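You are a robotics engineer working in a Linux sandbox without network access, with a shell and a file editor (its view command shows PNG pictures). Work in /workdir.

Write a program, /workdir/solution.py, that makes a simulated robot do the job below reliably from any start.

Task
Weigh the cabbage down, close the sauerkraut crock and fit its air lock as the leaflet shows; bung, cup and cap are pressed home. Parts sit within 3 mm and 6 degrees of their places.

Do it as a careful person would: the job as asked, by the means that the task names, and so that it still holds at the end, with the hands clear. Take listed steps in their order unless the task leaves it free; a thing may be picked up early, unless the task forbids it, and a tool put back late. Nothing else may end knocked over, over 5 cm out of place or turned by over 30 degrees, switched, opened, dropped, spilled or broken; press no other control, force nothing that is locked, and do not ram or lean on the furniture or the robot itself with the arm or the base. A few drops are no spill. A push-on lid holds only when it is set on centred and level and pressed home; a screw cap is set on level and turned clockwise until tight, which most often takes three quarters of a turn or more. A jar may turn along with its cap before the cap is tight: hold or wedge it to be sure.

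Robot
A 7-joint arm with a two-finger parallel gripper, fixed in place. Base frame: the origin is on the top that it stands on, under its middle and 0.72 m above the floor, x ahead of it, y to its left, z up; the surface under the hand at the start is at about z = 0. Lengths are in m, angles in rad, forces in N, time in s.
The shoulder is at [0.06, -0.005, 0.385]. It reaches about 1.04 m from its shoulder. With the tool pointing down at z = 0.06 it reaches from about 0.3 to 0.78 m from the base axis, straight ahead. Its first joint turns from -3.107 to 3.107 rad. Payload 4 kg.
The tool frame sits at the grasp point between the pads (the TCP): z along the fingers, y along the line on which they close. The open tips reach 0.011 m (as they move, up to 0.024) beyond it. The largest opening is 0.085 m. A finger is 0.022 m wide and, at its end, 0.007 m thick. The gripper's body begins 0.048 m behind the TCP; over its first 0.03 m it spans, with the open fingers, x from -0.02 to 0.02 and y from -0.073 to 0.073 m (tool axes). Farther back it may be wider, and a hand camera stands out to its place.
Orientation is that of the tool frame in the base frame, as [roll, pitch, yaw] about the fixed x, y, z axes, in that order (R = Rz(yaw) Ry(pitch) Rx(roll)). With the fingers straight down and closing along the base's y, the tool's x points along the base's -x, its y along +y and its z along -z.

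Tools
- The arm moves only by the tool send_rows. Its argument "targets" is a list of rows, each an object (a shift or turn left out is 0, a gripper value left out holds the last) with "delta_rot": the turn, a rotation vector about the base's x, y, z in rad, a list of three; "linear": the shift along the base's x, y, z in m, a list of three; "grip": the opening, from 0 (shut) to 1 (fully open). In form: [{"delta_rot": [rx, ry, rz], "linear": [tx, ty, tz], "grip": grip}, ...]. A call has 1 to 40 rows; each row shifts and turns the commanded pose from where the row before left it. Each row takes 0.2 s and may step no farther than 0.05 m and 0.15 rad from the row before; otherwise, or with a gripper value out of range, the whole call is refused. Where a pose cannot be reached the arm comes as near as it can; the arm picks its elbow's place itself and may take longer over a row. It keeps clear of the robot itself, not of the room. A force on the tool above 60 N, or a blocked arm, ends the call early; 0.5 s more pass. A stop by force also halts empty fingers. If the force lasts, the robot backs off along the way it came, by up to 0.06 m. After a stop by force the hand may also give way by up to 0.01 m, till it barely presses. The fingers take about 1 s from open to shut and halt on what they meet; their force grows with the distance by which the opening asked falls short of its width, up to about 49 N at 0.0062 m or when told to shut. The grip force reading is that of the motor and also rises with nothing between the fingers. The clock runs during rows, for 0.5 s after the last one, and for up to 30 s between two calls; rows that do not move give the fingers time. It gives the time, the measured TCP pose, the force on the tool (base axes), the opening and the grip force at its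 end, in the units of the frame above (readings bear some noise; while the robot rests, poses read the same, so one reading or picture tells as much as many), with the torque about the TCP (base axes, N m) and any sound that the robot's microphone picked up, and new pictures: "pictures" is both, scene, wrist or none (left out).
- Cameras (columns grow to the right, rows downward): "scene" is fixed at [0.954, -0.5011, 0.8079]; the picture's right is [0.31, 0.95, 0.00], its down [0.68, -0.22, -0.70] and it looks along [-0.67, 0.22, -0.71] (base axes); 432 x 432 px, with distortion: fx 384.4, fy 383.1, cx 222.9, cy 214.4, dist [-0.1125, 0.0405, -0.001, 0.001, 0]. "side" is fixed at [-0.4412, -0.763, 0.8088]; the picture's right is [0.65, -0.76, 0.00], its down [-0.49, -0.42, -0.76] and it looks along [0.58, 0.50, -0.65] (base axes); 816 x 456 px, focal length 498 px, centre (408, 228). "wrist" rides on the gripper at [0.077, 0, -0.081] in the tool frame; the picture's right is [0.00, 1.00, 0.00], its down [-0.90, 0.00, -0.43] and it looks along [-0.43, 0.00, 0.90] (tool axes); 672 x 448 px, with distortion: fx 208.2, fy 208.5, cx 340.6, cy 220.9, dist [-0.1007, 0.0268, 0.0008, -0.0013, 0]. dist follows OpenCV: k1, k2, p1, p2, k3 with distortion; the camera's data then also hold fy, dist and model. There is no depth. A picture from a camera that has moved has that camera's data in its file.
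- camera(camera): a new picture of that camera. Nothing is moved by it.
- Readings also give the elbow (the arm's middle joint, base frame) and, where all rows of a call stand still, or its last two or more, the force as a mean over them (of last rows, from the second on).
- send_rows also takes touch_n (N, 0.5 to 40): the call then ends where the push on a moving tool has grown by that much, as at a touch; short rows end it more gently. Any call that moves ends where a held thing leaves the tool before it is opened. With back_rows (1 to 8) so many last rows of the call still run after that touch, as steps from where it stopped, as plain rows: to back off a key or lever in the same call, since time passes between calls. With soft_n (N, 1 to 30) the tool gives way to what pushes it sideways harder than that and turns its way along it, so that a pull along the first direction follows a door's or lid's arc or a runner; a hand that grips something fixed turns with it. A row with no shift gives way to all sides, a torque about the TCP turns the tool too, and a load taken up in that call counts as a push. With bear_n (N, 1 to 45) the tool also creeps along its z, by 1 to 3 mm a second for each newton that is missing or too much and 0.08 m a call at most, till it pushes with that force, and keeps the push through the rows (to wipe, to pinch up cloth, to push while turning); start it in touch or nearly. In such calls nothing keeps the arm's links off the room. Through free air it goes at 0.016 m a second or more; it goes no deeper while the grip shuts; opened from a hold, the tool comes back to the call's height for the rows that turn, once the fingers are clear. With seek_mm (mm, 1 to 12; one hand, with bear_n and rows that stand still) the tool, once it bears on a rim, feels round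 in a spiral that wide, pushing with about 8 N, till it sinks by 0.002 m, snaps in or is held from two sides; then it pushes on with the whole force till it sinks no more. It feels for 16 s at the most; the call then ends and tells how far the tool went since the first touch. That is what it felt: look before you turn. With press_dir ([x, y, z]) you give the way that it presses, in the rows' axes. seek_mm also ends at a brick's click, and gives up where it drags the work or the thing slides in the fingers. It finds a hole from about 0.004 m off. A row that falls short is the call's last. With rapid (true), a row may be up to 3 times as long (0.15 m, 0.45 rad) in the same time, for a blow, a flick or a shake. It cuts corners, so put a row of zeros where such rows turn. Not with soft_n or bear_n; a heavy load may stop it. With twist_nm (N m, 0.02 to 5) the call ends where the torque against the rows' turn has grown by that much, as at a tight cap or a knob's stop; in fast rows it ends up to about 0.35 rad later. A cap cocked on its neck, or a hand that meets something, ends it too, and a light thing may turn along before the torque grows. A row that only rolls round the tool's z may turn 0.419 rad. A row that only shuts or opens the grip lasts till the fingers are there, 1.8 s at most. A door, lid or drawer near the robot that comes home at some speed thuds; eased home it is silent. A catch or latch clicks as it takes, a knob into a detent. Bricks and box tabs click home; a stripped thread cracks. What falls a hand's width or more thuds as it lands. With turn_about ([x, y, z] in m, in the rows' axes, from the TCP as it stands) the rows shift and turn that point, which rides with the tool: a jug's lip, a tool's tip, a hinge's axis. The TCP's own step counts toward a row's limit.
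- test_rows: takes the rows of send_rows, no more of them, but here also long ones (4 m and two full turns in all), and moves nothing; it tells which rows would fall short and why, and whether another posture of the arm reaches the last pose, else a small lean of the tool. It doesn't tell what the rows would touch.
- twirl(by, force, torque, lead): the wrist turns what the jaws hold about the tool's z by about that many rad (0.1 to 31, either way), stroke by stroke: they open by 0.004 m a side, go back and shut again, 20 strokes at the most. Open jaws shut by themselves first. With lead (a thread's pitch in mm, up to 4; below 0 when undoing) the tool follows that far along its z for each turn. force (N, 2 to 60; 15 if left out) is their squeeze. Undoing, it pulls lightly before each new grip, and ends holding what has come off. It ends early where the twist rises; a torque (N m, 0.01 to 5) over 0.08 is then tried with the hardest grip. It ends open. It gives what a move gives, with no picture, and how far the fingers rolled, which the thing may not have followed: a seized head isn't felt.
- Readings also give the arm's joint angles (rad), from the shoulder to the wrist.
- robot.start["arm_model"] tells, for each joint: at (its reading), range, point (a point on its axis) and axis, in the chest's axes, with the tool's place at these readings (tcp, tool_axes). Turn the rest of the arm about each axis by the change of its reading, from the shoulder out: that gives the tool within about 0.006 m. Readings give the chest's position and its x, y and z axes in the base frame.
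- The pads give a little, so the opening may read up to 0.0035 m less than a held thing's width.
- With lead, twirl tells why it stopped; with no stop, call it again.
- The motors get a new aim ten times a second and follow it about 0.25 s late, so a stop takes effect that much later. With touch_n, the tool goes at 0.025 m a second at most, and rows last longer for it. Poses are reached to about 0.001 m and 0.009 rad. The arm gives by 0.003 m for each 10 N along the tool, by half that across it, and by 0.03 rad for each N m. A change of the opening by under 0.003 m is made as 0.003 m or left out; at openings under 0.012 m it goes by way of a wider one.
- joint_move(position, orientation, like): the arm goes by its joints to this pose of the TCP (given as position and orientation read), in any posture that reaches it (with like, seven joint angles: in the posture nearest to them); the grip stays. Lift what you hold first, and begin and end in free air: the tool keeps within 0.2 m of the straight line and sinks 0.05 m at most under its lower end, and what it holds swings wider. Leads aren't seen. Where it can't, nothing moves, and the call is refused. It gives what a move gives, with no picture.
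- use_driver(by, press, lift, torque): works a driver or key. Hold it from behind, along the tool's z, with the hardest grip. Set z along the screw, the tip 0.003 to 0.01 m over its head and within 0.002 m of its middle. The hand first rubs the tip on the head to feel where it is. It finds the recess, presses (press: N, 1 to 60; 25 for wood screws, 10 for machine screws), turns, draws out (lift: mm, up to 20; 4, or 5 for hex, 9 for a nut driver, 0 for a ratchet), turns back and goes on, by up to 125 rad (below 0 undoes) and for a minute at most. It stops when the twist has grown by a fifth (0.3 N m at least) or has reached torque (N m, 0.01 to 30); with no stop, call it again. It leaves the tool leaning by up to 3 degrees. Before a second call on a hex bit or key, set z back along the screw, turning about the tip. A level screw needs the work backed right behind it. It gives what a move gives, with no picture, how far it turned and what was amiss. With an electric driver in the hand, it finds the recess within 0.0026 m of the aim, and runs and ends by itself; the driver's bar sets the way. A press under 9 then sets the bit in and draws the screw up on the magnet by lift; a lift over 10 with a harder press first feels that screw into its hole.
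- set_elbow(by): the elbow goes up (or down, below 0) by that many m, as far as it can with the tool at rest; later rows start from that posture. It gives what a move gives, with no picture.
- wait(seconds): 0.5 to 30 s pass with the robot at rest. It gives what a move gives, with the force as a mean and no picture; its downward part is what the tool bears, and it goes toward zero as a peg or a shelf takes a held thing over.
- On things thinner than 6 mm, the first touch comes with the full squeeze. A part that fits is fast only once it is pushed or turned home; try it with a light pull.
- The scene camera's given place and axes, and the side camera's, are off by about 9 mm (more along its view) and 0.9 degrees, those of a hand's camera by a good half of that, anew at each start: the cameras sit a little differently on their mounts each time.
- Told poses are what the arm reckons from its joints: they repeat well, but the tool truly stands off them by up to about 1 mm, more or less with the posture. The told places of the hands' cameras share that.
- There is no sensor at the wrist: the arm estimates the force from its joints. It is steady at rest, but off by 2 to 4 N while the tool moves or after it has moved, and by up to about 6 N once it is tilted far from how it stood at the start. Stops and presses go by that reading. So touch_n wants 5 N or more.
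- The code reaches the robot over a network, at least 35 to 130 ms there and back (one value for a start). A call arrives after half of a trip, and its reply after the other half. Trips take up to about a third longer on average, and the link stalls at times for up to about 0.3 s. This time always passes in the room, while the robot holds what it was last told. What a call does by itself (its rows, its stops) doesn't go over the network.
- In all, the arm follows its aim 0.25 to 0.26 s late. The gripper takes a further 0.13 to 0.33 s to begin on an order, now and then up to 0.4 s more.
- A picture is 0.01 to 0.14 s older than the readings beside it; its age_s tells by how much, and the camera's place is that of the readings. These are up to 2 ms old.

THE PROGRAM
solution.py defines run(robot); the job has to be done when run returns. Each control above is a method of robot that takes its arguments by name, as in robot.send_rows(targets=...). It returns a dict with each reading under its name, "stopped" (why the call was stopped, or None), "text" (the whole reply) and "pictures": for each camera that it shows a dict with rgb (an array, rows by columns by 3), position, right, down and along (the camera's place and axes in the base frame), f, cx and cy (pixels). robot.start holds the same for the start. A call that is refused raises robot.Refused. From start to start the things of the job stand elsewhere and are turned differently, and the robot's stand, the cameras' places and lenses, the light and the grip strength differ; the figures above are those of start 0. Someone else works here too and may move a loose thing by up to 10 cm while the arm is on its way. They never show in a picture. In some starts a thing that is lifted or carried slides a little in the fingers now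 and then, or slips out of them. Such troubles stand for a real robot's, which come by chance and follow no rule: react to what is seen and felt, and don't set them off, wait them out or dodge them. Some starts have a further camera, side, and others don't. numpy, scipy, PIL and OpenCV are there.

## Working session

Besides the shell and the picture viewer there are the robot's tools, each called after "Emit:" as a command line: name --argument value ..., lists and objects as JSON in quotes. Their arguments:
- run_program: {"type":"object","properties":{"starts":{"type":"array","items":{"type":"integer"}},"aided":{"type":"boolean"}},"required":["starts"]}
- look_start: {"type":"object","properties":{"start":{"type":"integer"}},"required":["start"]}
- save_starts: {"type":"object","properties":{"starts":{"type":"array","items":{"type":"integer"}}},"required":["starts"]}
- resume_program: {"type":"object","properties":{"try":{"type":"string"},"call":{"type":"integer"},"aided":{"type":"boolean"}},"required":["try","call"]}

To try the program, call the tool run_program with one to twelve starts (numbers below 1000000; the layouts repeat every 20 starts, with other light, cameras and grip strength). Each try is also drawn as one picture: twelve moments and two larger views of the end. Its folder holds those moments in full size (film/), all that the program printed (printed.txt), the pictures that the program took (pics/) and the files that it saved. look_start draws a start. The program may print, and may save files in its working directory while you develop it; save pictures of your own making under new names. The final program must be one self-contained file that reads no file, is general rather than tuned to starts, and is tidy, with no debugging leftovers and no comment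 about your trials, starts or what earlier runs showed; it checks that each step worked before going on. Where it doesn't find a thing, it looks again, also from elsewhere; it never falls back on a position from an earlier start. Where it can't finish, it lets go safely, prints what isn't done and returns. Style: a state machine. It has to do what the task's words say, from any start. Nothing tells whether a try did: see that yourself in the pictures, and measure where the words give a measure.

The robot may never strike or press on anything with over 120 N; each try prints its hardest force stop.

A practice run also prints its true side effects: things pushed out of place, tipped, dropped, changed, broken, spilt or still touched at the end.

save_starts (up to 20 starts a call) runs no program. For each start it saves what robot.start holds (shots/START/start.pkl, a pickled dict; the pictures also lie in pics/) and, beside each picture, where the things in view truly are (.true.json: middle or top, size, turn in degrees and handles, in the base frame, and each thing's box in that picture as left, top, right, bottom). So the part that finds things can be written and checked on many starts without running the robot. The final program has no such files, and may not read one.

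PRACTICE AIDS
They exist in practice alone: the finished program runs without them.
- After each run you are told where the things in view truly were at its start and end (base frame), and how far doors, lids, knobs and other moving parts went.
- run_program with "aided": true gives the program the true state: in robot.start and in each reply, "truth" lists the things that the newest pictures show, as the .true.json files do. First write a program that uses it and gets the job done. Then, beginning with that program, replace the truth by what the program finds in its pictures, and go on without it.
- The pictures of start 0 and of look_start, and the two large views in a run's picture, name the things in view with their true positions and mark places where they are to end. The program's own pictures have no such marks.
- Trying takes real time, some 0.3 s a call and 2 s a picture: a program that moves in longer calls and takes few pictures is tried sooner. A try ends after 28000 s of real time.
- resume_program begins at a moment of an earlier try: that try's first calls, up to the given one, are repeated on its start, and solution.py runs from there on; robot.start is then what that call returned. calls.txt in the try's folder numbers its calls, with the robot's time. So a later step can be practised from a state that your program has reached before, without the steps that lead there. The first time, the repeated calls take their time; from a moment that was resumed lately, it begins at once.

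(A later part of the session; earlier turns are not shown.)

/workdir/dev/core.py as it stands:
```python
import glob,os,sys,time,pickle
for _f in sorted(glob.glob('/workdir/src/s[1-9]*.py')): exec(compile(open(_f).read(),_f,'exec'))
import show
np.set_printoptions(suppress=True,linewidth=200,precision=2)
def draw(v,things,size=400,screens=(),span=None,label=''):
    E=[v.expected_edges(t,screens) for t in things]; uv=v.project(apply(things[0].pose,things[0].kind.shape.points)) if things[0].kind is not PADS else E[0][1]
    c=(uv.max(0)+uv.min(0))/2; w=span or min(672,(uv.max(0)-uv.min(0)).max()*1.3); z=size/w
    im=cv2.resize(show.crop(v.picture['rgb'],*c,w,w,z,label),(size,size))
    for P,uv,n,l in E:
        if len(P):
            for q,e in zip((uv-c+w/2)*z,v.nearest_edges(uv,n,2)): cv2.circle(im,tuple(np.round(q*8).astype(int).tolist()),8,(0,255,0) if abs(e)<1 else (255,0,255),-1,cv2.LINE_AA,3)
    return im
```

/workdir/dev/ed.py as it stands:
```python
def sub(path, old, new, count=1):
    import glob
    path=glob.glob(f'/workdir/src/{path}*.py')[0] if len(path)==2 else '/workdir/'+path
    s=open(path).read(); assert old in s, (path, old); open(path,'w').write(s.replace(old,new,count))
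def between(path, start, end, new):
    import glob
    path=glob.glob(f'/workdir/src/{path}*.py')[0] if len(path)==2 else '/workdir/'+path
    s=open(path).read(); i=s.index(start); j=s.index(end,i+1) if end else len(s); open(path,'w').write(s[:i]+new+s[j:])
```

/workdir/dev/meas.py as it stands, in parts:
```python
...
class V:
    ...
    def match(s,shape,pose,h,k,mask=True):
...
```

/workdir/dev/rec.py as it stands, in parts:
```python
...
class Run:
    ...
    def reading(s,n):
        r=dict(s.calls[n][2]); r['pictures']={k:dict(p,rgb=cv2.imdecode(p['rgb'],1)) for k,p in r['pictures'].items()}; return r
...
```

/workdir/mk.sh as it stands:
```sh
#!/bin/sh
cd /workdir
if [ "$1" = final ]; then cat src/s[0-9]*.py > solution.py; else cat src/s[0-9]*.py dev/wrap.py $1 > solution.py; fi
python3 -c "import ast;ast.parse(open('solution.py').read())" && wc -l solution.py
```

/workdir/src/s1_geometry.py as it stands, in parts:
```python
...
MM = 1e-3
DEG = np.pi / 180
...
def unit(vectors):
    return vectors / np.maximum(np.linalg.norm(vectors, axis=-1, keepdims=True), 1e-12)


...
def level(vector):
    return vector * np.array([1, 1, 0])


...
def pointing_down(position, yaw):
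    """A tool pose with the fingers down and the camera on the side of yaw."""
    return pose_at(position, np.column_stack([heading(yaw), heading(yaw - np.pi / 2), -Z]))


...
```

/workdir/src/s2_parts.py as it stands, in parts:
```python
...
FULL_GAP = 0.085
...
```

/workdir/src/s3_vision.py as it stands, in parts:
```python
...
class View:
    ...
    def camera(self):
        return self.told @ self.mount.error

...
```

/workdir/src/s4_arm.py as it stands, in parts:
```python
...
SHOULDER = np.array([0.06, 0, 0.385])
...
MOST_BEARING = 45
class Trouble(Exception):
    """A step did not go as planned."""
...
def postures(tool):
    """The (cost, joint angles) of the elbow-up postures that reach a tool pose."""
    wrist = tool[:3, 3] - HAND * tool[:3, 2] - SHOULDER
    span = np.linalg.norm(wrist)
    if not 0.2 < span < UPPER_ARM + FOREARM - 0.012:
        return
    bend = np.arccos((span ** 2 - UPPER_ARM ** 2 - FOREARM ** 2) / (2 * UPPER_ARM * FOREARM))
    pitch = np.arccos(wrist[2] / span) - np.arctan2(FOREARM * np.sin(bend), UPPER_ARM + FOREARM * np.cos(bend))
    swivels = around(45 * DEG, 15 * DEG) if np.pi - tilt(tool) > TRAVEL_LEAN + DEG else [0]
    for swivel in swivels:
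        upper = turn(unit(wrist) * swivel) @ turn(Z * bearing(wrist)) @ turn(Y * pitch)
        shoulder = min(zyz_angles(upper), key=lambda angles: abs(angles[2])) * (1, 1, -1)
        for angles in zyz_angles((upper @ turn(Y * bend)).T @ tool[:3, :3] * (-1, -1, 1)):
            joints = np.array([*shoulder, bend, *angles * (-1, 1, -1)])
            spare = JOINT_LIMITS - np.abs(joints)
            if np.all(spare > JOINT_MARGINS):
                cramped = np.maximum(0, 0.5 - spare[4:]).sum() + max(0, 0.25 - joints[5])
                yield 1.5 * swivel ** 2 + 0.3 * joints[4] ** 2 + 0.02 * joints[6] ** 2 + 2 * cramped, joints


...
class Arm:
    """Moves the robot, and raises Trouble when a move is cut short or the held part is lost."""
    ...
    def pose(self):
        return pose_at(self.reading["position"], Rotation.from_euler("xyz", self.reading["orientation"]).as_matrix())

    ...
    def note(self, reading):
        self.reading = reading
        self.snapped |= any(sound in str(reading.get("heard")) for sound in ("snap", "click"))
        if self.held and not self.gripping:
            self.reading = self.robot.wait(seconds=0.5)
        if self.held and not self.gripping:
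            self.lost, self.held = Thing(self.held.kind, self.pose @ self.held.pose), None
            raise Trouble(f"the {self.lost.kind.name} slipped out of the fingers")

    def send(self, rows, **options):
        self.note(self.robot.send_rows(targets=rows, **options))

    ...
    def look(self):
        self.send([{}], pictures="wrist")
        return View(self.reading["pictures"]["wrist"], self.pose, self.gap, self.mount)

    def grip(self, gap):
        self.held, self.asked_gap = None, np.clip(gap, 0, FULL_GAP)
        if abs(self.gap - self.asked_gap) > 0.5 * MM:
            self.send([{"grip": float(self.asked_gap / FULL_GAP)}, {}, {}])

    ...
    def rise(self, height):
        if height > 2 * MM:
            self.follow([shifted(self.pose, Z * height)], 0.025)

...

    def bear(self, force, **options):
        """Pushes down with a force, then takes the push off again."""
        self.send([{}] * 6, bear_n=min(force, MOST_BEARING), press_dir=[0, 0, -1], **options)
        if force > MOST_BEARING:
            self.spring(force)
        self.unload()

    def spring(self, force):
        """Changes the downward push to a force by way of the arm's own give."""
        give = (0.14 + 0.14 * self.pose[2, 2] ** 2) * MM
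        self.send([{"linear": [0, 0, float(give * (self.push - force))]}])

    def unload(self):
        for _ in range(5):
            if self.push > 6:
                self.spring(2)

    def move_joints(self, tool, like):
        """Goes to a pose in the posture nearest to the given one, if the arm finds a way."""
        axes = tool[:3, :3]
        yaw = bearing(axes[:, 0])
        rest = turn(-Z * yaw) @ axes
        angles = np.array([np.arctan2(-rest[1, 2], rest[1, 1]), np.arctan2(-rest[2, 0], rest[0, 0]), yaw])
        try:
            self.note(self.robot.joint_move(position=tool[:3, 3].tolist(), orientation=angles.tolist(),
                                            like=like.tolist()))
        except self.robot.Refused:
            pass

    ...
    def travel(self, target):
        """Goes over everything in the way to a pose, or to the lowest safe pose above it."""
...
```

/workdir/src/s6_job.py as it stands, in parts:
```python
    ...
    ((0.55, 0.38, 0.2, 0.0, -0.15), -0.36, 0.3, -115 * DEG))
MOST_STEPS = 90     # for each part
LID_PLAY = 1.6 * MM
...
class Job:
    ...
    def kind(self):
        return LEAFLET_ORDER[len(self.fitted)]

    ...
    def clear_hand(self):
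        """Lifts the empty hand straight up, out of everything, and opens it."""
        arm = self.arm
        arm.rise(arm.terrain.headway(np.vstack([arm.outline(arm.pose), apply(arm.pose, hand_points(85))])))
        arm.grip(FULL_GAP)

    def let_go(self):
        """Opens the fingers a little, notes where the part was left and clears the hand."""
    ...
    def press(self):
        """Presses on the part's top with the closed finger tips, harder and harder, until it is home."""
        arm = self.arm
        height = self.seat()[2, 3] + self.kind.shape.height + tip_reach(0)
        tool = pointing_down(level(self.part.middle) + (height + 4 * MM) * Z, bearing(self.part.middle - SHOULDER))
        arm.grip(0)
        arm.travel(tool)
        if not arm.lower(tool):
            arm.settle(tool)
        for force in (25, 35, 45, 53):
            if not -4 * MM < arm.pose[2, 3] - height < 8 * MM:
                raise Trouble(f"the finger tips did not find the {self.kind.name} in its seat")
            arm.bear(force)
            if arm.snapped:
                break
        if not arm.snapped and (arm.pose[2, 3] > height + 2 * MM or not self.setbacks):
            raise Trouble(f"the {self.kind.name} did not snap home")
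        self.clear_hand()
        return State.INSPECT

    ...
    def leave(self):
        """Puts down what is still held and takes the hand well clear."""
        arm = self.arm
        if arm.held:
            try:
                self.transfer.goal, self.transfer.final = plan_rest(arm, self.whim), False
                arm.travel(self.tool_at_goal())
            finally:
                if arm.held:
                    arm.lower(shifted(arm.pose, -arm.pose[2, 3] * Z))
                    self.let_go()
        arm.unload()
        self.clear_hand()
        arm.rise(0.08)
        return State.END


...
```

```bash
cd /workdir/dev && grep -m3 "leant\|blocked" ../runs/005_start6/log.txt | cut -c1-400; python3 - <<'E'
from rec import *
rows=[]
for d in sorted(glob.glob('/workdir/runs/00[6-9]*')+glob.glob('/workdir/runs/01*')):
    R=Run(os.path.basename(d)); sec={}; cur=''
    for l in open(d+'/log.txt'):
        if l.startswith('=='): cur=l[3:].strip()
        m=re.match(r'  #(\d+)',l)
        if m: sec[int(m[1])]=cur
    best={}
    for n,(nm,kw,r) in enumerate(R.calls):
        if isinstance(r,dict) and 'joint angles' in r and n in sec:
            q=r['joint angles']
            if q[3]>best.get(sec[n],(0,))[0]: best[sec[n]]=(q[3],R.name,n,sec[n],q,r['position'])
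    rows+=list(best.values())
rows.sort(reverse=True)
for r in rows[:45]: print(*r)
import collections
M=collections.defaultdict(list)
for r in rows: M[r[3]].append(r[0])
print({k:(max(v),round(float(np.median(v)),2)) for k,v in M.items() if max(v)>2.42})
E
```

```text
move [-4.4 -3.6 -1.7] stopped in row 20: the arm was blocked (forearm on something outside); the commanded pose is now the measured one [1.243, 2.03] 213.7
2.545 007_start4 274 INSERT air lock cap [-0.269, -0.195, 0.77, 2.545, 0.288, 0.485, -0.239] [0.1668, -0.2183, 0.2706]
2.534 010_start13 60 INSERT half weight [-2.101, 0.991, -1.506, 2.534, 1.225, 1.059, -1.869] [0.1365, -0.1924, 0.1656]
2.529 012_start104 276 INSERT air lock cap [-0.162, -0.304, 0.787, 2.529, 0.433, 0.583, -0.445] [0.164, -0.2159, 0.2841]
2.525 012_start104 289 SURVEY air lock cap [-0.223, -0.279, 0.747, 2.525, 0.374, 0.571, -0.361] [0.1666, -0.2153, 0.2844]
2.525 012_start104 286 LOCATE air lock cap [-0.223, -0.279, 0.747, 2.525, 0.374, 0.571, -0.361] [0.1666, -0.2153, 0.2844]
2.525 012_start104 284 RECOVER air lock cap [-0.223, -0.279, 0.749, 2.525, 0.375, 0.571, -0.361] [0.1662, -0.2154, 0.2844]
2.525 012_start104 281 PRESS air lock cap [-0.223, -0.279, 0.749, 2.525, 0.375, 0.571, -0.361] [0.1662, -0.2154, 0.2844]
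2.522 007_start9 123 INSERT gasket [-1.15, 0.257, 0.429, 2.522, -0.276, 0.398, 0.25] [0.0755, -0.221, 0.1914]
2.52 012_start104 330 LEAVE air lock cap [-0.222, -0.276, 0.724, 2.52, 0.37, 0.578, -0.38] [0.171, -0.2138, 0.2861]
2.519 012_start101 58 INSERT half weight [-0.11, 0.59, 1.107, 2.519, -0.829, 0.545, -1.185] [0.1683, -0.19, 0.1636]
2.519 009_start10 114 INSERT gasket [-1.152, 0.257, 0.396, 2.519, -0.255, 0.398, 0.197] [0.0816, -0.2209, 0.1914]
2.519 006_start3 68 INSERT half weight [-0.817, 0.374, 0.12, 2.519, 0.202, 0.339, 0.731] [0.1608, -0.1834, 0.1652]
2.515 009_start5 112 INSERT gasket [-1.121, 0.26, 0.424, 2.515, -0.274, 0.398, 0.241] [0.0833, -0.2236, 0.1914]
2.515 007_start7 76 INSERT half weight [-1.417, 0.374, -0.323, 2.515, 0.234, 0.353, -0.681] [0.152, -0.1825, 0.1685]
2.512 011_start23 161 INSERT gasket [-0.621, 0.227, 0.304, 2.512, -0.175, 0.408, 0.286] [0.2044, -0.1716, 0.1972]
2.512 011_start23 57 INSERT half weight [-1.524, 0.445, -0.717, 2.512, 0.829, 0.494, 0.066] [0.1602, -0.1843, 0.1707]
2.512 010_start2 57 INSERT half weight [-0.122, 0.621, 1.248, 2.512, -0.857, 0.627, -1.058] [0.1511, -0.2019, 0.1721]
2.508 007_start7 45 INSERT pressing disc [-0.813, 0.466, 0.71, 2.508, -0.953, 0.529, -0.243] [0.1513, -0.2159, 0.1604]
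2.506 012_start102 57 INSERT half weight [-0.394, 0.454, 0.789, 2.506, -0.503, 0.408, -1.518] [0.1511, -0.2021, 0.1673]
2.506 011_start6 54 INSERT half weight [-1.145, 0.398, -0.255, 2.506, 0.576, 0.389, 0.356] [0.1554, -0.189, 0.164]
2.505 012_start106 57 INSERT half weight [-0.84, 0.386, 0.124, 2.505, 0.209, 0.344, 0.747] [0.1574, -0.1906, 0.1637]
2.505 011_start6 104 INSERT gasket [-0.696, 0.257, 0.239, 2.505, -0.147, 0.389, 0.274] [0.201, -0.1764, 0.191]
2.503 011_start15 56 INSERT half weight [-1.094, 0.379, -0.11, 2.503, 0.456, 0.372, 0.567] [0.1427, -0.199, 0.1666]
2.503 008_start1 55 INSERT half weight [-0.426, 0.405, 0.614, 2.503, -0.3, 0.387, -1.82] [0.1679, -0.1894, 0.1697]
2.501 012_start105 108 INSERT gasket [-1.574, 0.258, -0.117, 2.501, 0.07, 0.384, -0.157] [0.0835, -0.2229, 0.1912]
2.501 007_start4 65 INSERT half weight [-0.665, 0.387, 0.295, 2.501, 0.009, 0.351, -2.211] [0.1674, -0.186, 0.1652]
2.499 012_start103 58 INSERT half weight [-1.412, 0.475, -0.651, 2.499, 0.857, 0.517, -0.009] [0.1598, -0.1836, 0.1639]
2.496 012_start107 59 INSERT half weight [-1.0, 0.387, 0.227, 2.496, -0.326, 0.412, -0.052] [0.1528, -0.1823, 0.1644]
2.496 011_start22 55 INSERT half weight [-0.805, 0.391, 0.225, 2.496, 0.119, 0.335, -2.227] [0.1511, -0.2016, 0.1635]
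2.496 008_start19 21 LOCATE pressing disc [-1.438, 0.524, 0.145, 2.496, -0.536, 0.145, -1.021] [0.0675, -0.2502, 0.1277]
2.496 007_start1 80 INSERT half weight [-0.487, 0.419, 0.538, 2.496, -0.264, 0.37, -1.895] [0.1694, -0.1904, 0.1646]
2.494 011_start42 57 INSERT half weight [-0.819, 0.391, 0.211, 2.494, 0.122, 0.34, -2.231] [0.1514, -0.2007, 0.1641]
2.494 010_start12 107 INSERT gasket [-0.66, 0.243, 0.227, 2.494, -0.134, 0.401, 0.199] [0.2124, -0.1724, 0.195]
2.494 007_start7 138 INSERT gasket [-1.15, 0.267, 0.356, 2.494, -0.244, 0.391, 0.414] [0.0905, -0.2333, 0.1913]
2.492 011_start23 32 INSERT pressing disc [-1.342, 0.422, -0.241, 2.492, 0.4, 0.257, -0.316] [0.1582, -0.2184, 0.1559]
2.491 011_start16 70 INSERT half weight [-1.293, 0.398, -0.075, 2.491, -0.059, 0.382, -0.304] [0.1422, -0.1844, 0.1623]
2.491 010_start12 53 INSERT half weight [-0.99, 0.377, -0.119, 2.491, 0.401, 0.393, 0.475] [0.1676, -0.1851, 0.1678]
2.491 008_start19 62 INSERT half weight [-1.435, 0.435, -0.578, 2.491, 0.707, 0.363, 0.253] [0.1905, -0.1941, 0.1659]
2.491 007_start9 116 CARRY gasket [-1.087, 0.18, 0.482, 2.491, -0.175, 0.497, 0.145] [0.076, -0.2211, 0.212]
2.489 006_start3 123 INSERT gasket [-1.248, 0.293, -0.456, 2.489, 0.325, 0.407, -0.281] [0.2058, -0.1704, 0.1912]
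2.487 012_start100 112 INSERT gasket [-0.621, 0.258, 0.41, 2.487, -0.269, 0.426, 0.223] [0.1961, -0.1891, 0.195]
2.485 012_start107 108 INSERT gasket [-1.15, 0.272, 0.361, 2.485, -0.237, 0.412, 0.398] [0.0894, -0.2318, 0.1913]
2.484 012_start104 34 INSERT pressing disc [-1.306, 0.431, -0.229, 2.484, 0.394, 0.257, -0.337] [0.165, -0.2198, 0.1545]
2.484 011_start18 121 INSERT gasket [-1.721, 0.276, -0.278, 2.484, 0.195, 0.4, -0.281] [0.0797, -0.2262, 0.1917]
2.484 009_start2 73 INSERT half weight [-0.812, 0.353, 0.236, 2.484, 0.084, 0.382, -2.173] [0.1516, -0.2023, 0.1739]
{'INSERT air lock cap': (2.545, 2.29), 'INSERT half weight': (2.534, 2.49), 'SURVEY air lock cap': (2.525, 2.52), 'LOCATE air lock cap': (2.525, 1.4), 'RECOVER air lock cap': (2.525, 2.52), 'PRESS air lock cap': (2.525, 2.25), 'INSERT gasket': (2.522, 2.47), 'LEAVE air lock cap': (2.52, 2.02), 'INSERT pressing disc': (2.508, 2.37), 'LOCATE pressing disc': (2.496, 2.36), 'CARRY gasket': (2.491, 2.44), 'GRASP pressing disc': (2.482, 2.36), 'INSPECT half weight': (2.478, 2.39), 'INSERT lid': (2.463, 2.31), 'RECOVER gasket': (2.452, 2.42), 'CARRY half weight': (2.452, 2.39), 'CARRY air lock cap': (2.442, 2.22), 'GRASP lid': (2.435, 2.15), 'INSPECT pressing disc': (2.424, 2.38), 'INSERT bung': (2.421, 2.36), 'INSPECT gasket': (2.421, 2.38)}
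```

```bash
cd /workdir && cat > dev/probe.py <<'E'
def run(robot):
    def P(tag,r): print(tag,r['position'],r['joint angles'],r['elbow'],[k for k in r if 'leant' in k],r['stopped'])
    P('start',robot.start)
    for c in ('scene','side'):
        try: robot.camera(camera=c)
        except robot.Refused as e: print(e)
    P('wait',robot.wait(seconds=1))
    for d in ([0.003,-0.005,0],[0,0,0.005]):
        P(str(d),robot.send_rows(targets=[{'linear':d}]))
    for by in (-0.02,0.02):
        try: P('elbow',robot.set_elbow(by=by))
        except robot.Refused as e: print(e)
    r=robot.wait(seconds=0.5)
    try: P('jm',robot.joint_move(position=(np.array(r['position'])+[0,0,0.04]).tolist(),orientation=r['orientation'],like=r['joint angles']))
    except robot.Refused as e: print(e)
    P('up',robot.send_rows(targets=[{'linear':[0,0,0.02]}]))
E
./mk.sh dev/probe.py
```

```text
1811 solution.py
```

Emit:
resume_program --try "012_start104" --call 280

```text
start 104: the program ran to its end; ended at 607 s after 10 calls; force stops 0; side effects: none; picture: runs/013_start104/film.png
truly, at the start (base frame, m): sauerkraut crock middle [0.165, -0.22, 0.09], turned -1.0 degrees; pressing disc middle [0.013, -0.404, 0.035], turned 50.0 degrees; half weight middle [0.205, -0.388, 0.031], turned 90.0 degrees; half weight middle [-0.165, -0.398, 0.031], turned -162.0 degrees; rubber gasket middle [0.348, -0.237, 0.017], turned -2.0 degrees; crock lid middle [-0.182, -0.26, 0.036], turned -1.0 degrees; air lock bell middle [0.328, -0.431, 0.03], turned 59.0 degrees; rubber bung middle [0.126, -0.456, 0.025], turned 91.0 degrees; air lock cup middle [0.651, -0.261, 0.018], turned 6.0 degrees; air lock cap middle [0.602, -0.367, 0.019], turned 169.0 degrees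; crock leaflet middle [0.464, 0.073, 0.133], turned -8.0 degrees; radio tuning knob middle [0.259, 0.253, 0.226], turned to 0.0 degrees (shut 0.0, open 270.0)
truly, at the end (base frame, m): sauerkraut crock middle [0.165, -0.22, 0.09], turned -1.0 degrees; rubber gasket middle [0.167, -0.22, 0.167], turned -65.0 degrees; crock lid middle [0.168, -0.22, 0.187], turned 73.0 degrees; rubber bung middle [0.168, -0.22, 0.21], turned 96.0 degrees; air lock cup middle [0.168, -0.22, 0.235], turned 48.0 degrees; air lock cap middle [0.168, -0.219, 0.268], turned 111.0 degrees; crock board middle [0.164, -0.295, 0.017], turned -1.0 degrees
truly, parts that move: radio tuning knob turns from 0 (shut) to 270 (open) degrees: 0 at the start, 0 to 0 on the way, 0 at the end; microwave timer dial turns from 0 (shut) to 300 (open) degrees: 0 at the start, 0 to 0 on the way, 0 at the end; radio volume knob turns from 0 (shut) to 270 (open) degrees: 0 at the start, 0 to 0 on the way, 0 at the end
start [0.1667, -0.2149, 0.2839] [-0.223, -0.279, 0.747, 2.527, 0.374, 0.569, -0.365] [-0.051, 0.0179, 0.79] ['the forearm leant on something, up to 16 N'] None
wait [0.1667, -0.2149, 0.2839] [-0.223, -0.279, 0.747, 2.527, 0.374, 0.569, -0.365] [-0.051, 0.0179, 0.79] ['the forearm leant on something, up to 10 N'] None
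[0.003, -0.005, 0] [0.169, -0.2205, 0.284] [-0.208, -0.26, 0.778, 2.515, 0.358, 0.559, -0.339] [-0.0431, 0.0141, 0.7931] ['the forearm leant on something, up to 10 N'] None
[0, 0, 0.005] [0.1687, -0.2205, 0.2888] [-0.11, -0.309, 0.822, 2.505, 0.436, 0.609, -0.442] [-0.0629, 0.006, 0.7871] [] None
elbow [0.1688, -0.2206, 0.2887] [0.14, -0.412, 0.946, 2.506, 0.63, 0.695, -0.693] [-0.1009, -0.0311, 0.7719] [] None
elbow [0.1687, -0.2206, 0.2888] [-0.098, -0.312, 0.829, 2.505, 0.445, 0.611, -0.452] [-0.065, 0.0051, 0.7871] [] None
jm [0.1684, -0.2203, 0.3288] [-0.232, -0.379, 0.646, 2.398, 0.37, 0.799, -0.405] [-0.0889, 0.0282, 0.777] [] None
up [0.1686, -0.2203, 0.3489] [-0.239, -0.412, 0.602, 2.344, 0.361, 0.888, -0.412] [-0.1021, 0.033, 0.7719] [] None
```

```bash
cd /workdir && ls runs/013_start104/pics && python3 - <<'E'
import cv2,glob,numpy as np
ims=[cv2.imread(f) for f in sorted(glob.glob('runs/013_start104/pics/*.png')) if 'wrist' not in f][-2:]
cv2.imwrite('v/a.png',np.hstack([cv2.resize(i,None,fx=700/i.shape[0],fy=700/i.shape[0]) for i in ims]))
E
```

```text
323_scene.json
323_scene.png
324_side.json
324_side.png
```

View /workdir/v/a.png

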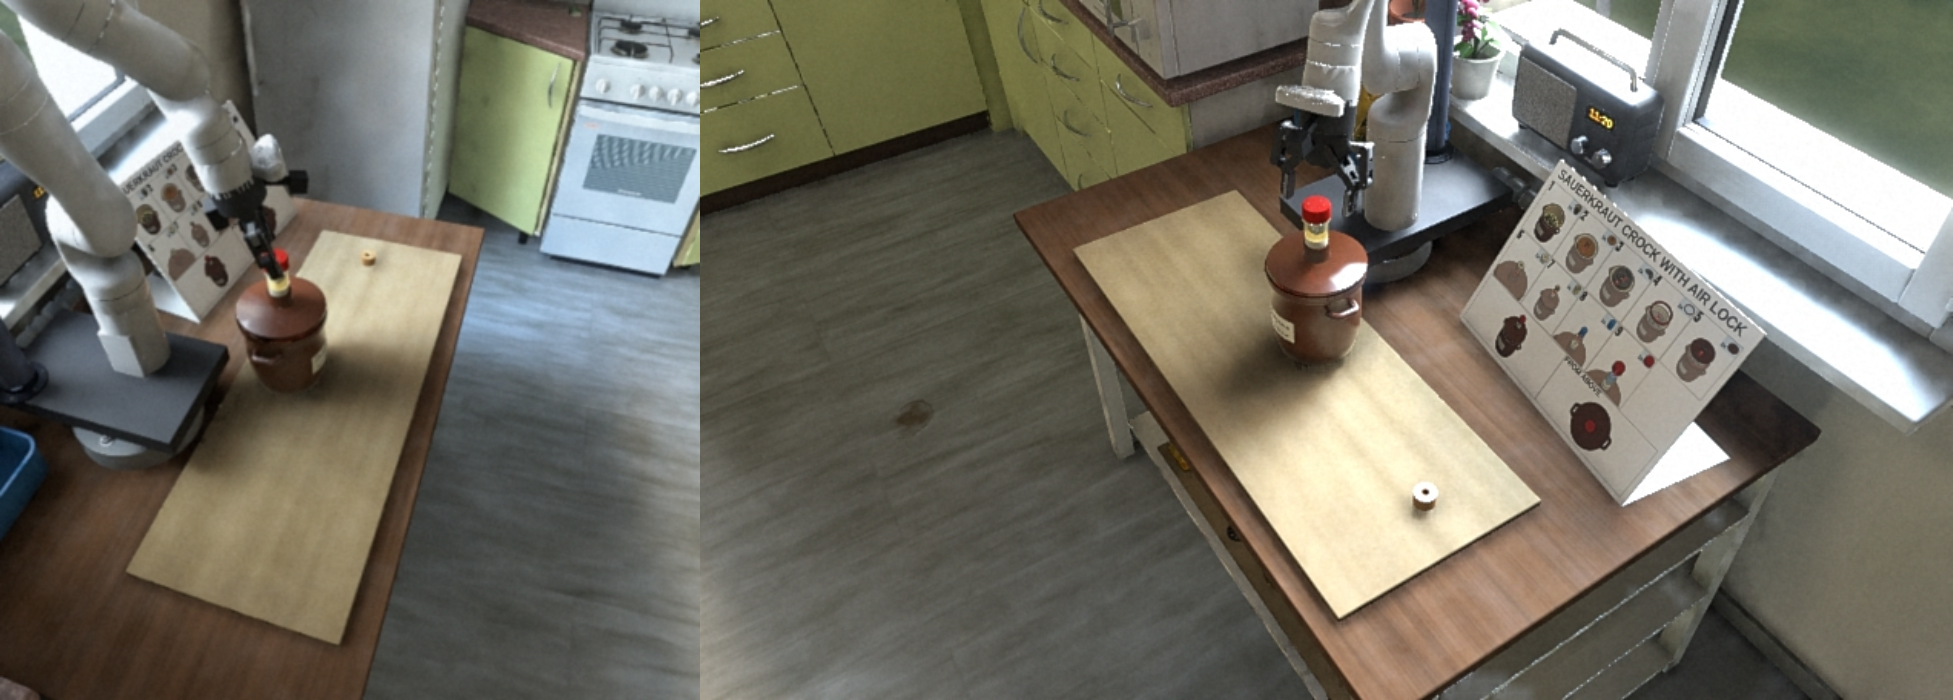

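```bash
cd /workdir/dev && cat > elb.py <<'E'
from rec import *
import collections
M=collections.defaultdict(list); B=[]
for d in sorted(sum((glob.glob('/workdir/runs/'+a) for a in sys.argv[1:]),[])):
    if not os.path.exists(d+'/rec.pkl'): continue
    R=Run(os.path.basename(d)); sec={}; cur=''
    for l in open(d+'/log.txt'):
        if l.startswith('=='): cur=l[3:].strip()
        m=re.match(r'  #(\d+)',l)
        if m: sec[int(m[1])]=cur
    best={}
    for n,(nm,kw,r) in enumerate(R.calls):
        if isinstance(r,dict) and 'joint angles' in r and n in sec:
            q=r['joint angles']
            if q[1]<best.get(sec[n],(9,))[0]: best[sec[n]]=(q[1],R.name,n,sec[n],r['elbow'],q[3])
    for k,v in best.items(): M[k].append(v[0]); B.append(v)
for r in sorted(B)[:25]:
    if '104' not in r[1]: print(*r)
print({k:(min(v),round(float(np.median(v)),2)) for k,v in M.items() if min(v)<0.1})
E
python3 elb.py '00[6-9]*' '01*'; python3 -c "
from rec import *
R=Run('012_start104');print(R.calls[0][2]['text'][:1500])"
```

```text
-0.384 007_start4 269 CARRY air lock cap [-0.0922, 0.02, 0.7771] 2.436
-0.354 007_start4 270 INSERT air lock cap [-0.082, 0.013, 0.7811] 2.484
-0.267 007_start4 278 INSPECT air lock cap [-0.0309, -0.053, 0.7919] 2.267
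-0.25 007_start4 283 LEAVE air lock cap [-0.04, 0.0001, 0.7941] 2.063
-0.197 010_start13 311 LEAVE air lock cap [-0.0099, 0.0381, 0.7981] 2.042
-0.192 010_start8 312 LEAVE air lock cap [-0.005, 0.042, 0.7979] 2.046
-0.18 011_start16 299 LEAVE air lock cap [0.0711, 0.0779, 0.7979] 2.028
-0.18 012_start107 326 LEAVE air lock cap [0.0039, 0.0469, 0.799] 2.042
-0.175 007_start7 324 LEAVE air lock cap [0.0052, 0.046, 0.7999] 2.056
-0.173 011_start42 338 LEAVE air lock cap [-0.0039, 0.0251, 0.8] 2.019
-0.162 012_start106 277 LEAVE air lock cap [0.0051, 0.0359, 0.7999] 2.023
-0.161 007_start0 279 LEAVE air lock cap [0.0161, 0.0489, 0.7999] 2.037
-0.161 012_start103 293 LEAVE air lock cap [0.014, 0.048, 0.8001] 2.03
-0.159 006_start3 367 LEAVE air lock cap [0.0641, 0.069, 0.8] 2.021
-0.159 011_start6 316 LEAVE air lock cap [0.0089, 0.041, 0.801] 2.033
-0.157 007_start9 308 LEAVE air lock cap [0.022, 0.053, 0.8009] 2.047
-0.155 008_start1 295 LEAVE air lock cap [0.0059, 0.0311, 0.801] 2.016
-0.154 009_start5 293 LEAVE air lock cap [0.055, 0.0661, 0.7999] 2.018
{'SURVEY pressing disc': (0.082, 0.09), 'CARRY half weight': (0.087, 0.17), 'LOCATE lid': (0.089, 0.68), 'GRASP lid': (0.089, 0.65), 'INSERT lid': (0.059, 0.23), 'INSPECT lid': (0.087, 0.12), 'CARRY bung': (0.026, 0.07), 'INSERT bung': (0.031, 0.09), 'PRESS bung': (0.031, 0.06), 'INSPECT bung': (0.037, 0.07), 'CARRY air lock cup': (0.093, 0.18), 'PRESS air lock cup': (-0.072, -0.04), 'INSPECT air lock cup': (-0.063, -0.03), 'LOCATE air lock bell': (-0.07, 0.84), 'CARRY air lock bell': (-0.122, -0.07), 'INSERT air lock bell': (-0.101, -0.04), 'INSPECT air lock bell': (-0.115, -0.04), 'LOCATE air lock cap': (-0.279, 0.98), 'CARRY air lock cap': (-0.384, -0.04), 'INSERT air lock cap': (-0.354, -0.05), 'INSPECT air lock cap': (-0.267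, -0.05), 'LEAVE air lock cap': (-0.276, -0.15), 'PRESS air lock cap': (-0.279, -0.05), 'CENTRE air lock cup': (-0.031, -0.03), 'CENTRE air lock bell': (-0.065, -0.05), 'CENTRE air lock cap': (-0.065, -0.05), 'LEAVE half weight': (-0.023, -0.02), 'CENTRE bung': (0.049, 0.06), 'REALIGN air lock bell': (0.031, 0.03), 'RECOVER air lock cap': (-0.279, -0.28), 'SURVEY air lock cap': (-0.279, -0.28)}
time: 0.0
position: [0.55, -0.0431, 0.3675]
orientation: [3.142, 0.0, -3.142]
wrist_force: [0.0, 0.0, 0.0]
torque: [0.0, 0.0, 0.0]
finger_gap: 0.0853
finger_force: 0.0
joint angles: [0.394, 0.543, 0.813, 1.396, -0.394, 1.368, -2.716]
elbow: [0.2671, 0.0779, 0.7432]
chest position: [0.0001, -0.0001, 0.3848]
chest axes: [[1.0, -0.0002, 0.0], [0.0002, 1.0, 0.0], [0.0, 0.0, 1.0]]
```

```bash
cd /workdir && grep -h -B1 -A2 "snap" runs/01[012]*/log.txt | grep -v '^--' | awk '{print}' | cut -c1-150 | grep snap | awk '{ $1=""; $2=""; print }' | sed 's/F\[.*g/g/' | sort -k3 | cut -c1-120 | head -80; cat > dev/probe.py <<'E'
def run(robot):
    def P(tag,r): print(tag,r['position'],r['wrist_force'],r.get('heard'),r['stopped'])
    P('start',robot.start); arm=Arm(robot)
    for f in (10,15,20,25,30,35,45):
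        arm.send([{}]*6,bear_n=f,press_dir=[0,0,-1]); P(f,arm.reading)
    arm.unload(); P('un',arm.reading); arm.rise(0.05)
E
./mk.sh dev/probe.py
```

```text
  send7 [ -0.1 -0.5 -12.9] {'touch_n': 8} -> [ 169. -221.6 301.5] g0.0/37 row 5: TOUCH pos {'heard': 'snap', 'stopped in
  send7 [ -0.3 0.2 -13.2] {'touch_n': 8} -> [ 149.3 -235.9 291.3] g0.0/41 row 5: TOUCH pos {'heard': 'snap', 'stopped
  send6 [0. 0. 0.] {'bear_n': 14} -> [ 131.4 -237.6 240. ] g33.7/25 {'heard': 'snap'}
  send6 [0. 0. 0.] {'bear_n': 14} -> [ 142.2 -225.8 282.5] g40.3/30 {'heard': 'snap'}
  send6 [0. 0. 0.] {'bear_n': 14} -> [ 148.9 -236.5 235.3] g31.5/55 {'heard': 'snap'}
  send6 [0. 0. 0.] {'bear_n': 14} -> [ 149. -236.6 283.5] g40.7/36 {'heard': 'snap'}
  send6 [0. 0. 0.] {'bear_n': 14} -> [ 153.5 -222.9 282.9] g40.3/22 {'heard': 'snap'}
  send6 [0. 0. 0.] {'bear_n': 14} -> [ 155.7 -214.8 282.8] g40.8/35 {'heard': 'snap'}
  send6 [0. 0. 0.] {'bear_n': 14} -> [ 166.2 -221.6 239.8] g33.6/35 {'heard': 'snap'}
  send6 [0. 0. 0.] {'bear_n': 25} -> [ 136.4 -227.1 246.8] g0.0/38 {'heard': 'snap'}
  send6 [0. 0. 0.] {'bear_n': 25} -> [ 136.4 -227.4 299.7] g0.0/38 {'heard': 'snap'}
  send6 [0. 0. 0.] {'bear_n': 25} -> [ 136.4 -227.7 290.9] g0.0/38 {'heard': 'snap'}
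  send6 [0. 0. 0.] {'bear_n': 25} -> [ 141.7 -234. 299.9] g0.0/35 {'heard': 'snap'}
  send6 [0. 0. 0.] {'bear_n': 25} -> [ 142.7 -226.3 290.8] g0.0/38 {'heard': 'snap'}
  send6 [0. 0. 0.] {'bear_n': 25} -> [ 142.8 -217.7 299.3] g0.0/36 {'heard': 'snap'}
  send6 [0. 0. 0.] {'bear_n': 25} -> [ 144.5 -225. 291.4] g0.0/38 {'heard': 'snap'}
  send6 [0. 0. 0.] {'bear_n': 25} -> [ 144.6 -224.5 247.3] g0.0/38 {'heard': 'snap'}
  send6 [0. 0. 0.] {'bear_n': 25} -> [ 144.6 -224.9 299.8] g0.0/38 {'heard': 'snap'}
  send6 [0. 0. 0.] {'bear_n': 25} -> [ 148.6 -223.1 291.3] g0.0/46 {'heard': 'snap'}
  send6 [0. 0. 0.] {'bear_n': 25} -> [ 149.1 -235.3 299.7] g0.0/34 {'heard': 'snap'}
  send6 [0. 0. 0.] {'bear_n': 25} -> [ 149.7 -236.6 291.1] g0.0/45 {'heard': 'snap'}
  send6 [0. 0. 0.] {'bear_n': 25} -> [ 150. -238. 299.6] g0.0/45 {'heard': 'snap'}
  send6 [0. 0. 0.] {'bear_n': 25} -> [ 152.9 -216.7 291. ] g0.0/36 {'heard': 'snap'}
  send6 [0. 0. 0.] {'bear_n': 25} -> [ 153.4 -215.3 299.7] g0.0/36 {'heard': 'snap'}
  send6 [0. 0. 0.] {'bear_n': 25} -> [ 155.3 -225.8 299.8] g0.0/51 {'heard': 'snap'}
  send6 [0. 0. 0.] {'bear_n': 25} -> [ 158.1 -217.2 247.4] g0.0/41 {'heard': 'snap'}
  send6 [0. 0. 0.] {'bear_n': 25} -> [ 158.1 -217.5 291.6] g0.0/41 {'heard': 'snap'}
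  send6 [0. 0. 0.] {'bear_n': 25} -> [ 158.3 -215.8 300.1] g0.0/42 {'heard': 'snap'}
  send6 [0. 0. 0.] {'bear_n': 25} -> [ 158.8 -218.4 246.9] g0.0/37 {'heard': 'snap'}
  send6 [0. 0. 0.] {'bear_n': 25} -> [ 159.3 -218.2 299.8] g0.0/39 {'heard': 'snap'}
  send6 [0. 0. 0.] {'bear_n': 25} -> [ 159.7 -219.4 290.9] g0.0/38 {'heard': 'snap'}
  send6 [0. 0. 0.] {'bear_n': 25} -> [ 159.9 -224.8 290.7] g0.0/45 {'heard': 'snap'}
  send6 [0. 0. 0.] {'bear_n': 25} -> [ 166. -218.7 246.7] g0.0/44 {'heard': 'snap'}
  send6 [0. 0. 0.] {'bear_n': 25} -> [ 167.5 -225.7 247. ] g0.0/36 {'heard': 'snap'}
  send6 [0. 0. 0.] {'bear_n': 25} -> [ 168.1 -220.2 291.1] g0.0/37 {'heard': 'snap'}
  send6 [0. 0. 0.] {'bear_n': 25} -> [ 168.1 -226.6 291.1] g0.0/36 {'heard': 'snap'}
  send6 [0. 0. 0.] {'bear_n': 25} -> [ 168.3 -225.2 299.4] g0.0/36 {'heard': 'snap'}
  send6 [0. 0. 0.] {'bear_n': 25} -> [ 177.2 -228.2 291.6] g0.0/50 {'heard': 'snap'}
  send6 [0. 0. 0.] {'bear_n': 25} -> [ 177.3 -227.9 247.4] g0.0/50 {'heard': 'snap'}
  send6 [0. 0. 0.] {'bear_n': 35} -> [ 142.8 -217.1 246.5] g0.0/36 {'heard': 'snap'}
  send6 [0. 0. 0.] {'bear_n': 35} -> [ 142.9 -219.6 290.7] g0.0/35 {'heard': 'snap'}
  send6 [0. 0. 0.] {'bear_n': 35} -> [ 148.9 -223.9 247.2] g0.0/46 {'heard': 'snap'}
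  send6 [0. 0. 0.] {'bear_n': 35} -> [ 149. -236.4 247.3] g0.0/47 {'heard': 'snap'}
  send6 [0. 0. 0.] {'bear_n': 35} -> [ 149.3 -234.7 247.1] g0.0/34 {'heard': 'snap'}
  send6 [0. 0. 0.] {'bear_n': 35} -> [ 149.8 -236.9 291. ] g0.0/34 {'heard': 'snap'}
  send6 [0. 0. 0.] {'bear_n': 35} -> [ 150.2 -237. 246.9] g0.0/38 {'heard': 'snap'}
  send6 [0. 0. 0.] {'bear_n': 35} -> [ 150.7 -238.1 291.1] g0.0/38 {'heard': 'snap'}
  send6 [0. 0. 0.] {'bear_n': 35} -> [ 152.6 -216.5 246.9] g0.0/36 {'heard': 'snap'}
  send6 [0. 0. 0.] {'bear_n': 35} -> [ 154.7 -223.9 246.8] g0.0/47 {'heard': 'snap'}
  send6 [0. 0. 0.] {'bear_n': 35} -> [ 155. -224.8 247. ] g0.0/50 {'heard': 'snap'}
  send6 [0. 0. 0.] {'bear_n': 35} -> [ 155.8 -215.1 247. ] g0.0/45 {'heard': 'snap'}
  send6 [0. 0. 0.] {'bear_n': 35} -> [ 156.9 -216.1 291.1] g0.0/45 {'heard': 'snap'}
  send6 [0. 0. 0.] {'bear_n': 35} -> [ 166.4 -220.9 290.7] g0.0/44 {'heard': 'snap'}
  send6 [0. 0. 0.] {'bear_n': 35} -> [ 176. -227.7 300.2] g0.0/50 {'heard': 'snap'}
  send6 [0. 0. 0.] {'bear_n': 45} -> [ 141.6 -233.7 247.3] g0.0/35 {'heard': 'snap'}
  send6 [0. 0. 0.] {'bear_n': 45} -> [ 142.7 -227. 246.7] g0.0/38 {'heard': 'snap'}
  send6 [0. 0. 0.] {'bear_n': 45} -> [ 168.1 -219.9 246.9] g0.0/37 {'heard': 'snap'}
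  send1 [0. 0. 6.3] -> [ 148.4 -223.7 301.4] g0.0/45 {'heard': 'snap'}
  send1 [0. 0. 6.5] -> [ 150.3 -237. 301.3] g0.0/38 {'heard': 'snap'}
1801 solution.py
```

Emit:
resume_program --try "012_start102" --call 334

```text
start 102: the program ran to its end; ended at 722 s after 10 calls; force stops 0; side effects: none; picture: runs/014_start102/film.png
truly, at the start (base frame, m): sauerkraut crock middle [0.149, -0.236, 0.09], turned 1.0 degrees; pressing disc middle [0.18, -0.43, 0.035], turned 144.0 degrees; half weight middle [0.009, -0.454, 0.031], turned 97.0 degrees; half weight middle [-0.206, -0.414, 0.031], turned 163.0 degrees; rubber gasket middle [0.355, -0.293, 0.017], turned 1.0 degrees; crock lid middle [-0.197, -0.285, 0.036], turned 1.0 degrees; air lock bell middle [0.603, -0.362, 0.012], turned 92.0 degrees; rubber bung middle [0.391, -0.424, 0.025], turned 6.0 degrees; air lock cup middle [0.312, -0.16, 0.03], turned 16.0 degrees; air lock cap middle [0.513, -0.409, 0.022], turned 147.0 degrees; crock leaflet middle [0.477, 0.06, 0.133], turned 4.0 degrees; radio tuning knob middle [0.259, 0.253, 0.226], turned to 0.0 degrees (shut 0.0, open 270.0)
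truly, at the end (base frame, m): sauerkraut crock middle [0.149, -0.236, 0.09], turned 1.0 degrees; pressing disc middle [0.149, -0.236, 0.133], turned 144.0 degrees; half weight middle [0.15, -0.206, 0.137], turned 1.0 degrees; half weight middle [0.15, -0.264, 0.137], turned -179.0 degrees; rubber gasket middle [0.15, -0.236, 0.167], turned -26.0 degrees; crock lid middle [0.15, -0.236, 0.187], turned 61.0 degrees; air lock bell middle [0.151, -0.237, 0.252], turned -155.0 degrees; rubber bung middle [0.15, -0.236, 0.21], turned -23.0 degrees; air lock cup middle [0.15, -0.236, 0.235], turned 120.0 degrees; air lock cap middle [0.15, -0.236, 0.268], turned 118.0 degrees; crock board middle [0.15, -0.311, 0.017], turned 1.0 degrees
truly, parts that move: radio tuning knob turns from 0 (shut) to 270 (open) degrees: 0 at the start, 0 to 0 on the way, 0 at the end; microwave power dial turns from 0 (shut) to 180 (open) degrees: 180 at the start, 180 to 180 on the way, 180 at the end; microwave timer dial turns from 0 (shut) to 300 (open) degrees: 0 at the start, 0 to 0 on the way, 0 at the end; radio volume knob turns from 0 (shut) to 270 (open) degrees: 0 at the start, 0 to 0 on the way, 0 at the end
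start [0.1502, -0.2369, 0.3015] [-1.3, -1.7, 4.6] None None
10 [0.1503, -0.2369, 0.3014] [-1.7, -0.8, 9.4] None None
15 [0.1504, -0.2371, 0.3012] [-2.2, 0.3, 14.9] None None
20 [0.1504, -0.2372, 0.3011] [-2.7, 1.3, 19.9] None None
25 [0.1504, -0.2374, 0.3011] [-3.1, 2.6, 25.4] None None
30 [0.1504, -0.2376, 0.301] [-3.6, 3.9, 30.8] None None
35 [0.1504, -0.2377, 0.301] [-3.9, 5.1, 36.3] None None
45 [0.1503, -0.2379, 0.3008] [-2.8, 6.4, 46.5] None None
un [0.1504, -0.2373, 0.3015] [0.4, -2.7, 5.0] None None
```

```bash
cd /workdir && cat > dev/probe.py <<'E'
def run(robot):
    def P(tag,r): print(tag,r['time'],r['position'],r['wrist_force'],r.get('heard'),r['stopped'])
    P('start',robot.start); arm=Arm(robot)
    for i in range(2):
        arm.send([{}]); P('hold',arm.reading)
    for f in (35,):
        arm.send([{}]*6,bear_n=f,press_dir=[0,0,-1]); P(f,arm.reading)
    arm.unload(); P('un',arm.reading); arm.rise(0.03); arm.grip(FULL_GAP); arm.look()
    print([t for t in arm.reading['truth'] if 'cap' in t['name'] or 'cup' in t['name']])
E
./mk.sh dev/probe.py
```

```text
1804 solution.py
```

Emit:
resume_program --try "012_start102" --call 332 --aided true

```text
start 102: the program ran to its end; ended at 716 s after 9 calls; force stops 0; side effects: none; picture: runs/015_start102/film.png
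truly, at the start (base frame, m): sauerkraut crock middle [0.149, -0.236, 0.09], turned 1.0 degrees; pressing disc middle [0.18, -0.43, 0.035], turned 144.0 degrees; half weight middle [0.009, -0.454, 0.031], turned 97.0 degrees; half weight middle [-0.206, -0.414, 0.031], turned 163.0 degrees; rubber gasket middle [0.355, -0.293, 0.017], turned 1.0 degrees; crock lid middle [-0.197, -0.285, 0.036], turned 1.0 degrees; air lock bell middle [0.603, -0.362, 0.012], turned 92.0 degrees; rubber bung middle [0.391, -0.424, 0.025], turned 6.0 degrees; air lock cup middle [0.312, -0.16, 0.03], turned 16.0 degrees; air lock cap middle [0.513, -0.409, 0.022], turned 147.0 degrees; crock leaflet middle [0.477, 0.06, 0.133], turned 4.0 degrees; radio tuning knob middle [0.259, 0.253, 0.226], turned to 0.0 degrees (shut 0.0, open 270.0)
truly, at the end (base frame, m): sauerkraut crock middle [0.149, -0.236, 0.09], turned 1.0 degrees; pressing disc middle [0.149, -0.235, 0.133], turned 144.0 degrees; half weight middle [0.15, -0.206, 0.137], turned 1.0 degrees; half weight middle [0.15, -0.264, 0.137], turned -179.0 degrees; rubber gasket middle [0.15, -0.236, 0.167], turned -26.0 degrees; crock lid middle [0.15, -0.236, 0.187], turned 61.0 degrees; air lock bell middle [0.15, -0.237, 0.252], turned -155.0 degrees; rubber bung middle [0.15, -0.236, 0.21], turned -23.0 degrees; air lock cup middle [0.15, -0.236, 0.235], turned 120.0 degrees; air lock cap middle [0.15, -0.236, 0.266], turned 118.0 degrees; crock board middle [0.15, -0.311, 0.017], turned 1.0 degrees
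truly, parts that move: radio tuning knob turns from 0 (shut) to 270 (open) degrees: 0 at the start, 0 to 0 on the way, 0 at the end; microwave power dial turns from 0 (shut) to 180 (open) degrees: 180 at the start, 180 to 180 on the way, 180 at the end; microwave timer dial turns from 0 (shut) to 300 (open) degrees: 0 at the start, 0 to 0 on the way, 0 at the end; radio volume knob turns from 0 (shut) to 270 (open) degrees: 0 at the start, 0 to 0 on the way, 0 at the end
start 705.4 [0.1502, -0.2372, 0.3008] [-1.6, 3.3, 25.1] None None
hold 706.2 [0.1502, -0.2372, 0.3008] [-1.7, 3.3, 25.1] None None
hold 707.0 [0.1502, -0.2372, 0.3008] [-1.5, 3.1, 25.1] None None
35 708.8 [0.1502, -0.237, 0.2996] [-2.1, 3.9, 33.1] snap None
un 711.2 [0.1504, -0.237, 0.3001] [0.8, -0.8, 3.2] None None
[{'name': 'air lock cup', 'centre': [0.15, -0.236, 0.235], 'size': [0.04, 0.038, 0.064], 'yaw': 120.0, 'tilt': 0, 'foot_top_z': [0.203, 0.267]}, {'name': 'air lock cap', 'centre': [0.15, -0.236, 0.266], 'size': [0.041, 0.041, 0.02], 'yaw': 118.0, 'tilt': 0, 'foot_top_z': [0.256, 0.276]}]
```

```bash
cd /workdir/dev && python3 - <<'E'
from ed import *
between('s4','    def bear(self','    def spring','''    def bear(self, *forces, **options):
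        """Pushes down with one force after another until something snaps home, then takes the push off."""
        for force in forces:
            self.send([{}] * 6, bear_n=min(force, MOST_BEARING), press_dir=[0, 0, -1], **options)
            if force > MOST_BEARING:
                self.spring(force)
            if self.snapped or self.push < force / 2:
                break
        self.unload()

''')
sub('s4','''    def move_joints(''','''    def come_free(self):
        """Eases the arm off whatever one of its links is touching."""
        outward = unit(level(self.pose[:3, 3] - SHOULDER))
        for way in (outward, Z, -outward, Z):
            if "leant" in self.reading["text"]:
                self.reading = self.robot.send_rows(targets=[{"linear": (5 * MM * way).tolist()}])

    def move_joints(''')
sub('s4','''slipped out of the fingers")
''','''slipped out of the fingers")
        if "blocked" in str(reading["stopped"]):
            raise Trouble("the arm was blocked")
''')
sub('s4','max(0, 0.25 - joints[5])\n','max(0, 0.25 - joints[5])\n                cramped += 5 * max(0, -0.05 - pitch)    # a mast stands behind the arm\n')
between('s6','        for force in (25, 35, 45, 53):','        if not arm.snapped and (arm.pose','''        if arm.pose[2, 3] > height + 8 * MM:
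            raise Trouble(f"the {self.kind.name} stands too high to be pressed")
        arm.bear(25, 35, 45, 53)
        if arm.pose[2, 3] < height - 4 * MM:
            raise Trouble(f"the finger tips did not find the {self.kind.name} in its seat")
''')
sub('s6','''        arm = self.arm
        arm.unload()
        if arm.held:
            arm.rise''','''        arm = self.arm
        arm.come_free()
        arm.unload()
        if arm.held:
            arm.rise''')
sub('s6','''        arm.rise(0.08)
''','''        arm.travel(PARKED)
''')
sub('s6','''MOST_STEPS = 90''','''PARKED = pointing_down((0.35, -0.28, 0.38), -60 * DEG)
MOST_STEPS = 90''')
E
grep -h "'bear_n'" ../runs/01[0-2]*/log.txt | python3 -c "
import sys,re
L=[(float(re.search(r'F\[\s*\S+\s+\S+\s+(\S+?)\s*\]',l)[1])/float(re.search(r\"bear_n': (\d+)\",l)[1]),l[:150]) for l in sys.stdin]
for a in sorted(L)[:6]+sorted(L)[-3:]: print(a)"; grep -h "wait0\|join0" ../runs/011*/log.txt | head -3; python3 - <<'E'
from rec import *
R=Run('011_start15')
for nm,kw,r in R.calls:
    if nm in('wait','joint_move') and isinstance(r,dict): assert 'stopped' in r and 'text' in r
print('text' in R.calls[0][2])
E
```

```text
(0.09999999999999999, "  #277 t593 send6 [0. 0. 0.] {'bear_n': 14} -> [ 165.9 -215.1  284.3] F[-0.6  0.3  1.4] g40.5/21  row 1: the arm was blocked (forearm on the robot's b")
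(0.1142857142857143, "  #271 t574 send6 [0. 0. 0.] {'bear_n': 14} -> [ 168.6 -213.9  241.2] F[-0.9  1.5  1.6] g33.7/31   \n")
(0.22142857142857145, "  #214 t430 send6 [0. 0. 0.] {'bear_n': 14, 'seek_mm': 4} -> [ 170.4 -220.8  243.5] F[ 0.  -0.9  3.1] g33.8/32  row 6: it sank and bears again, or is ")
(0.525, "  #161 t354 send6 [0. 0. 0.] {'bear_n': 12} -> [ 141.4 -233.6  211.8] F[-3.3  0.9  6.3] g37.6/44   \n")
(0.5666666666666667, "  #141 t286 send6 [0. 0. 0.] {'bear_n': 12} -> [ 154.7 -224.6  210.9] F[-0.8  1.6  6.8] g37.4/56   \n")
(0.5833333333333334, "  #135 t278 send6 [0. 0. 0.] {'bear_n': 12} -> [ 155.2 -223.3  210.7] F[-0.3  1.8  7. ] g37.4/56   \n")
(1.1357142857142857, "  #175 t376 send6 [0. 0. 0.] {'bear_n': 14} -> [ 148.6 -222.6  237.1] F[-1.4  2.8 15.9] g31.2/56   \n")
(1.1428571428571428, "  #175 t366 send6 [0. 0. 0.] {'bear_n': 14} -> [ 159.2 -218.2  237.2] F[ 0.1  2.7 16. ] g32.0/49   \n")
(1.2, "  #164 t347 send6 [0. 0. 0.] {'bear_n': 14} -> [ 136.8 -229.4  237.4] F[-0.4  1.1 16.8] g31.7/48   \n")
  #21 t63 join0 [0. 0. 0.]  -> [  -8.3 -285.   116.8] F[-1.9  0.   2. ] g36.4/0 q[-1.8  0.6  0.   2.4 -0.   0.2 -0.5]  
  #93 t210 join0 [0. 0. 0.]  -> [ 364.4 -204.9  111.2] F[ 0.  -1.2  2.3] g22.3/0 q[-0.6  0.7 -0.   2.1  0.   0.4  0.5]  
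  #124 t264 join0 [0. 0. 0.]  -> [-169.6 -280.   121.9] F[-0.7 -0.4  2. ] g53.3/0 q[-2.3  0.6 -0.   2.1  0.   0.4 -0.6]  
True
```

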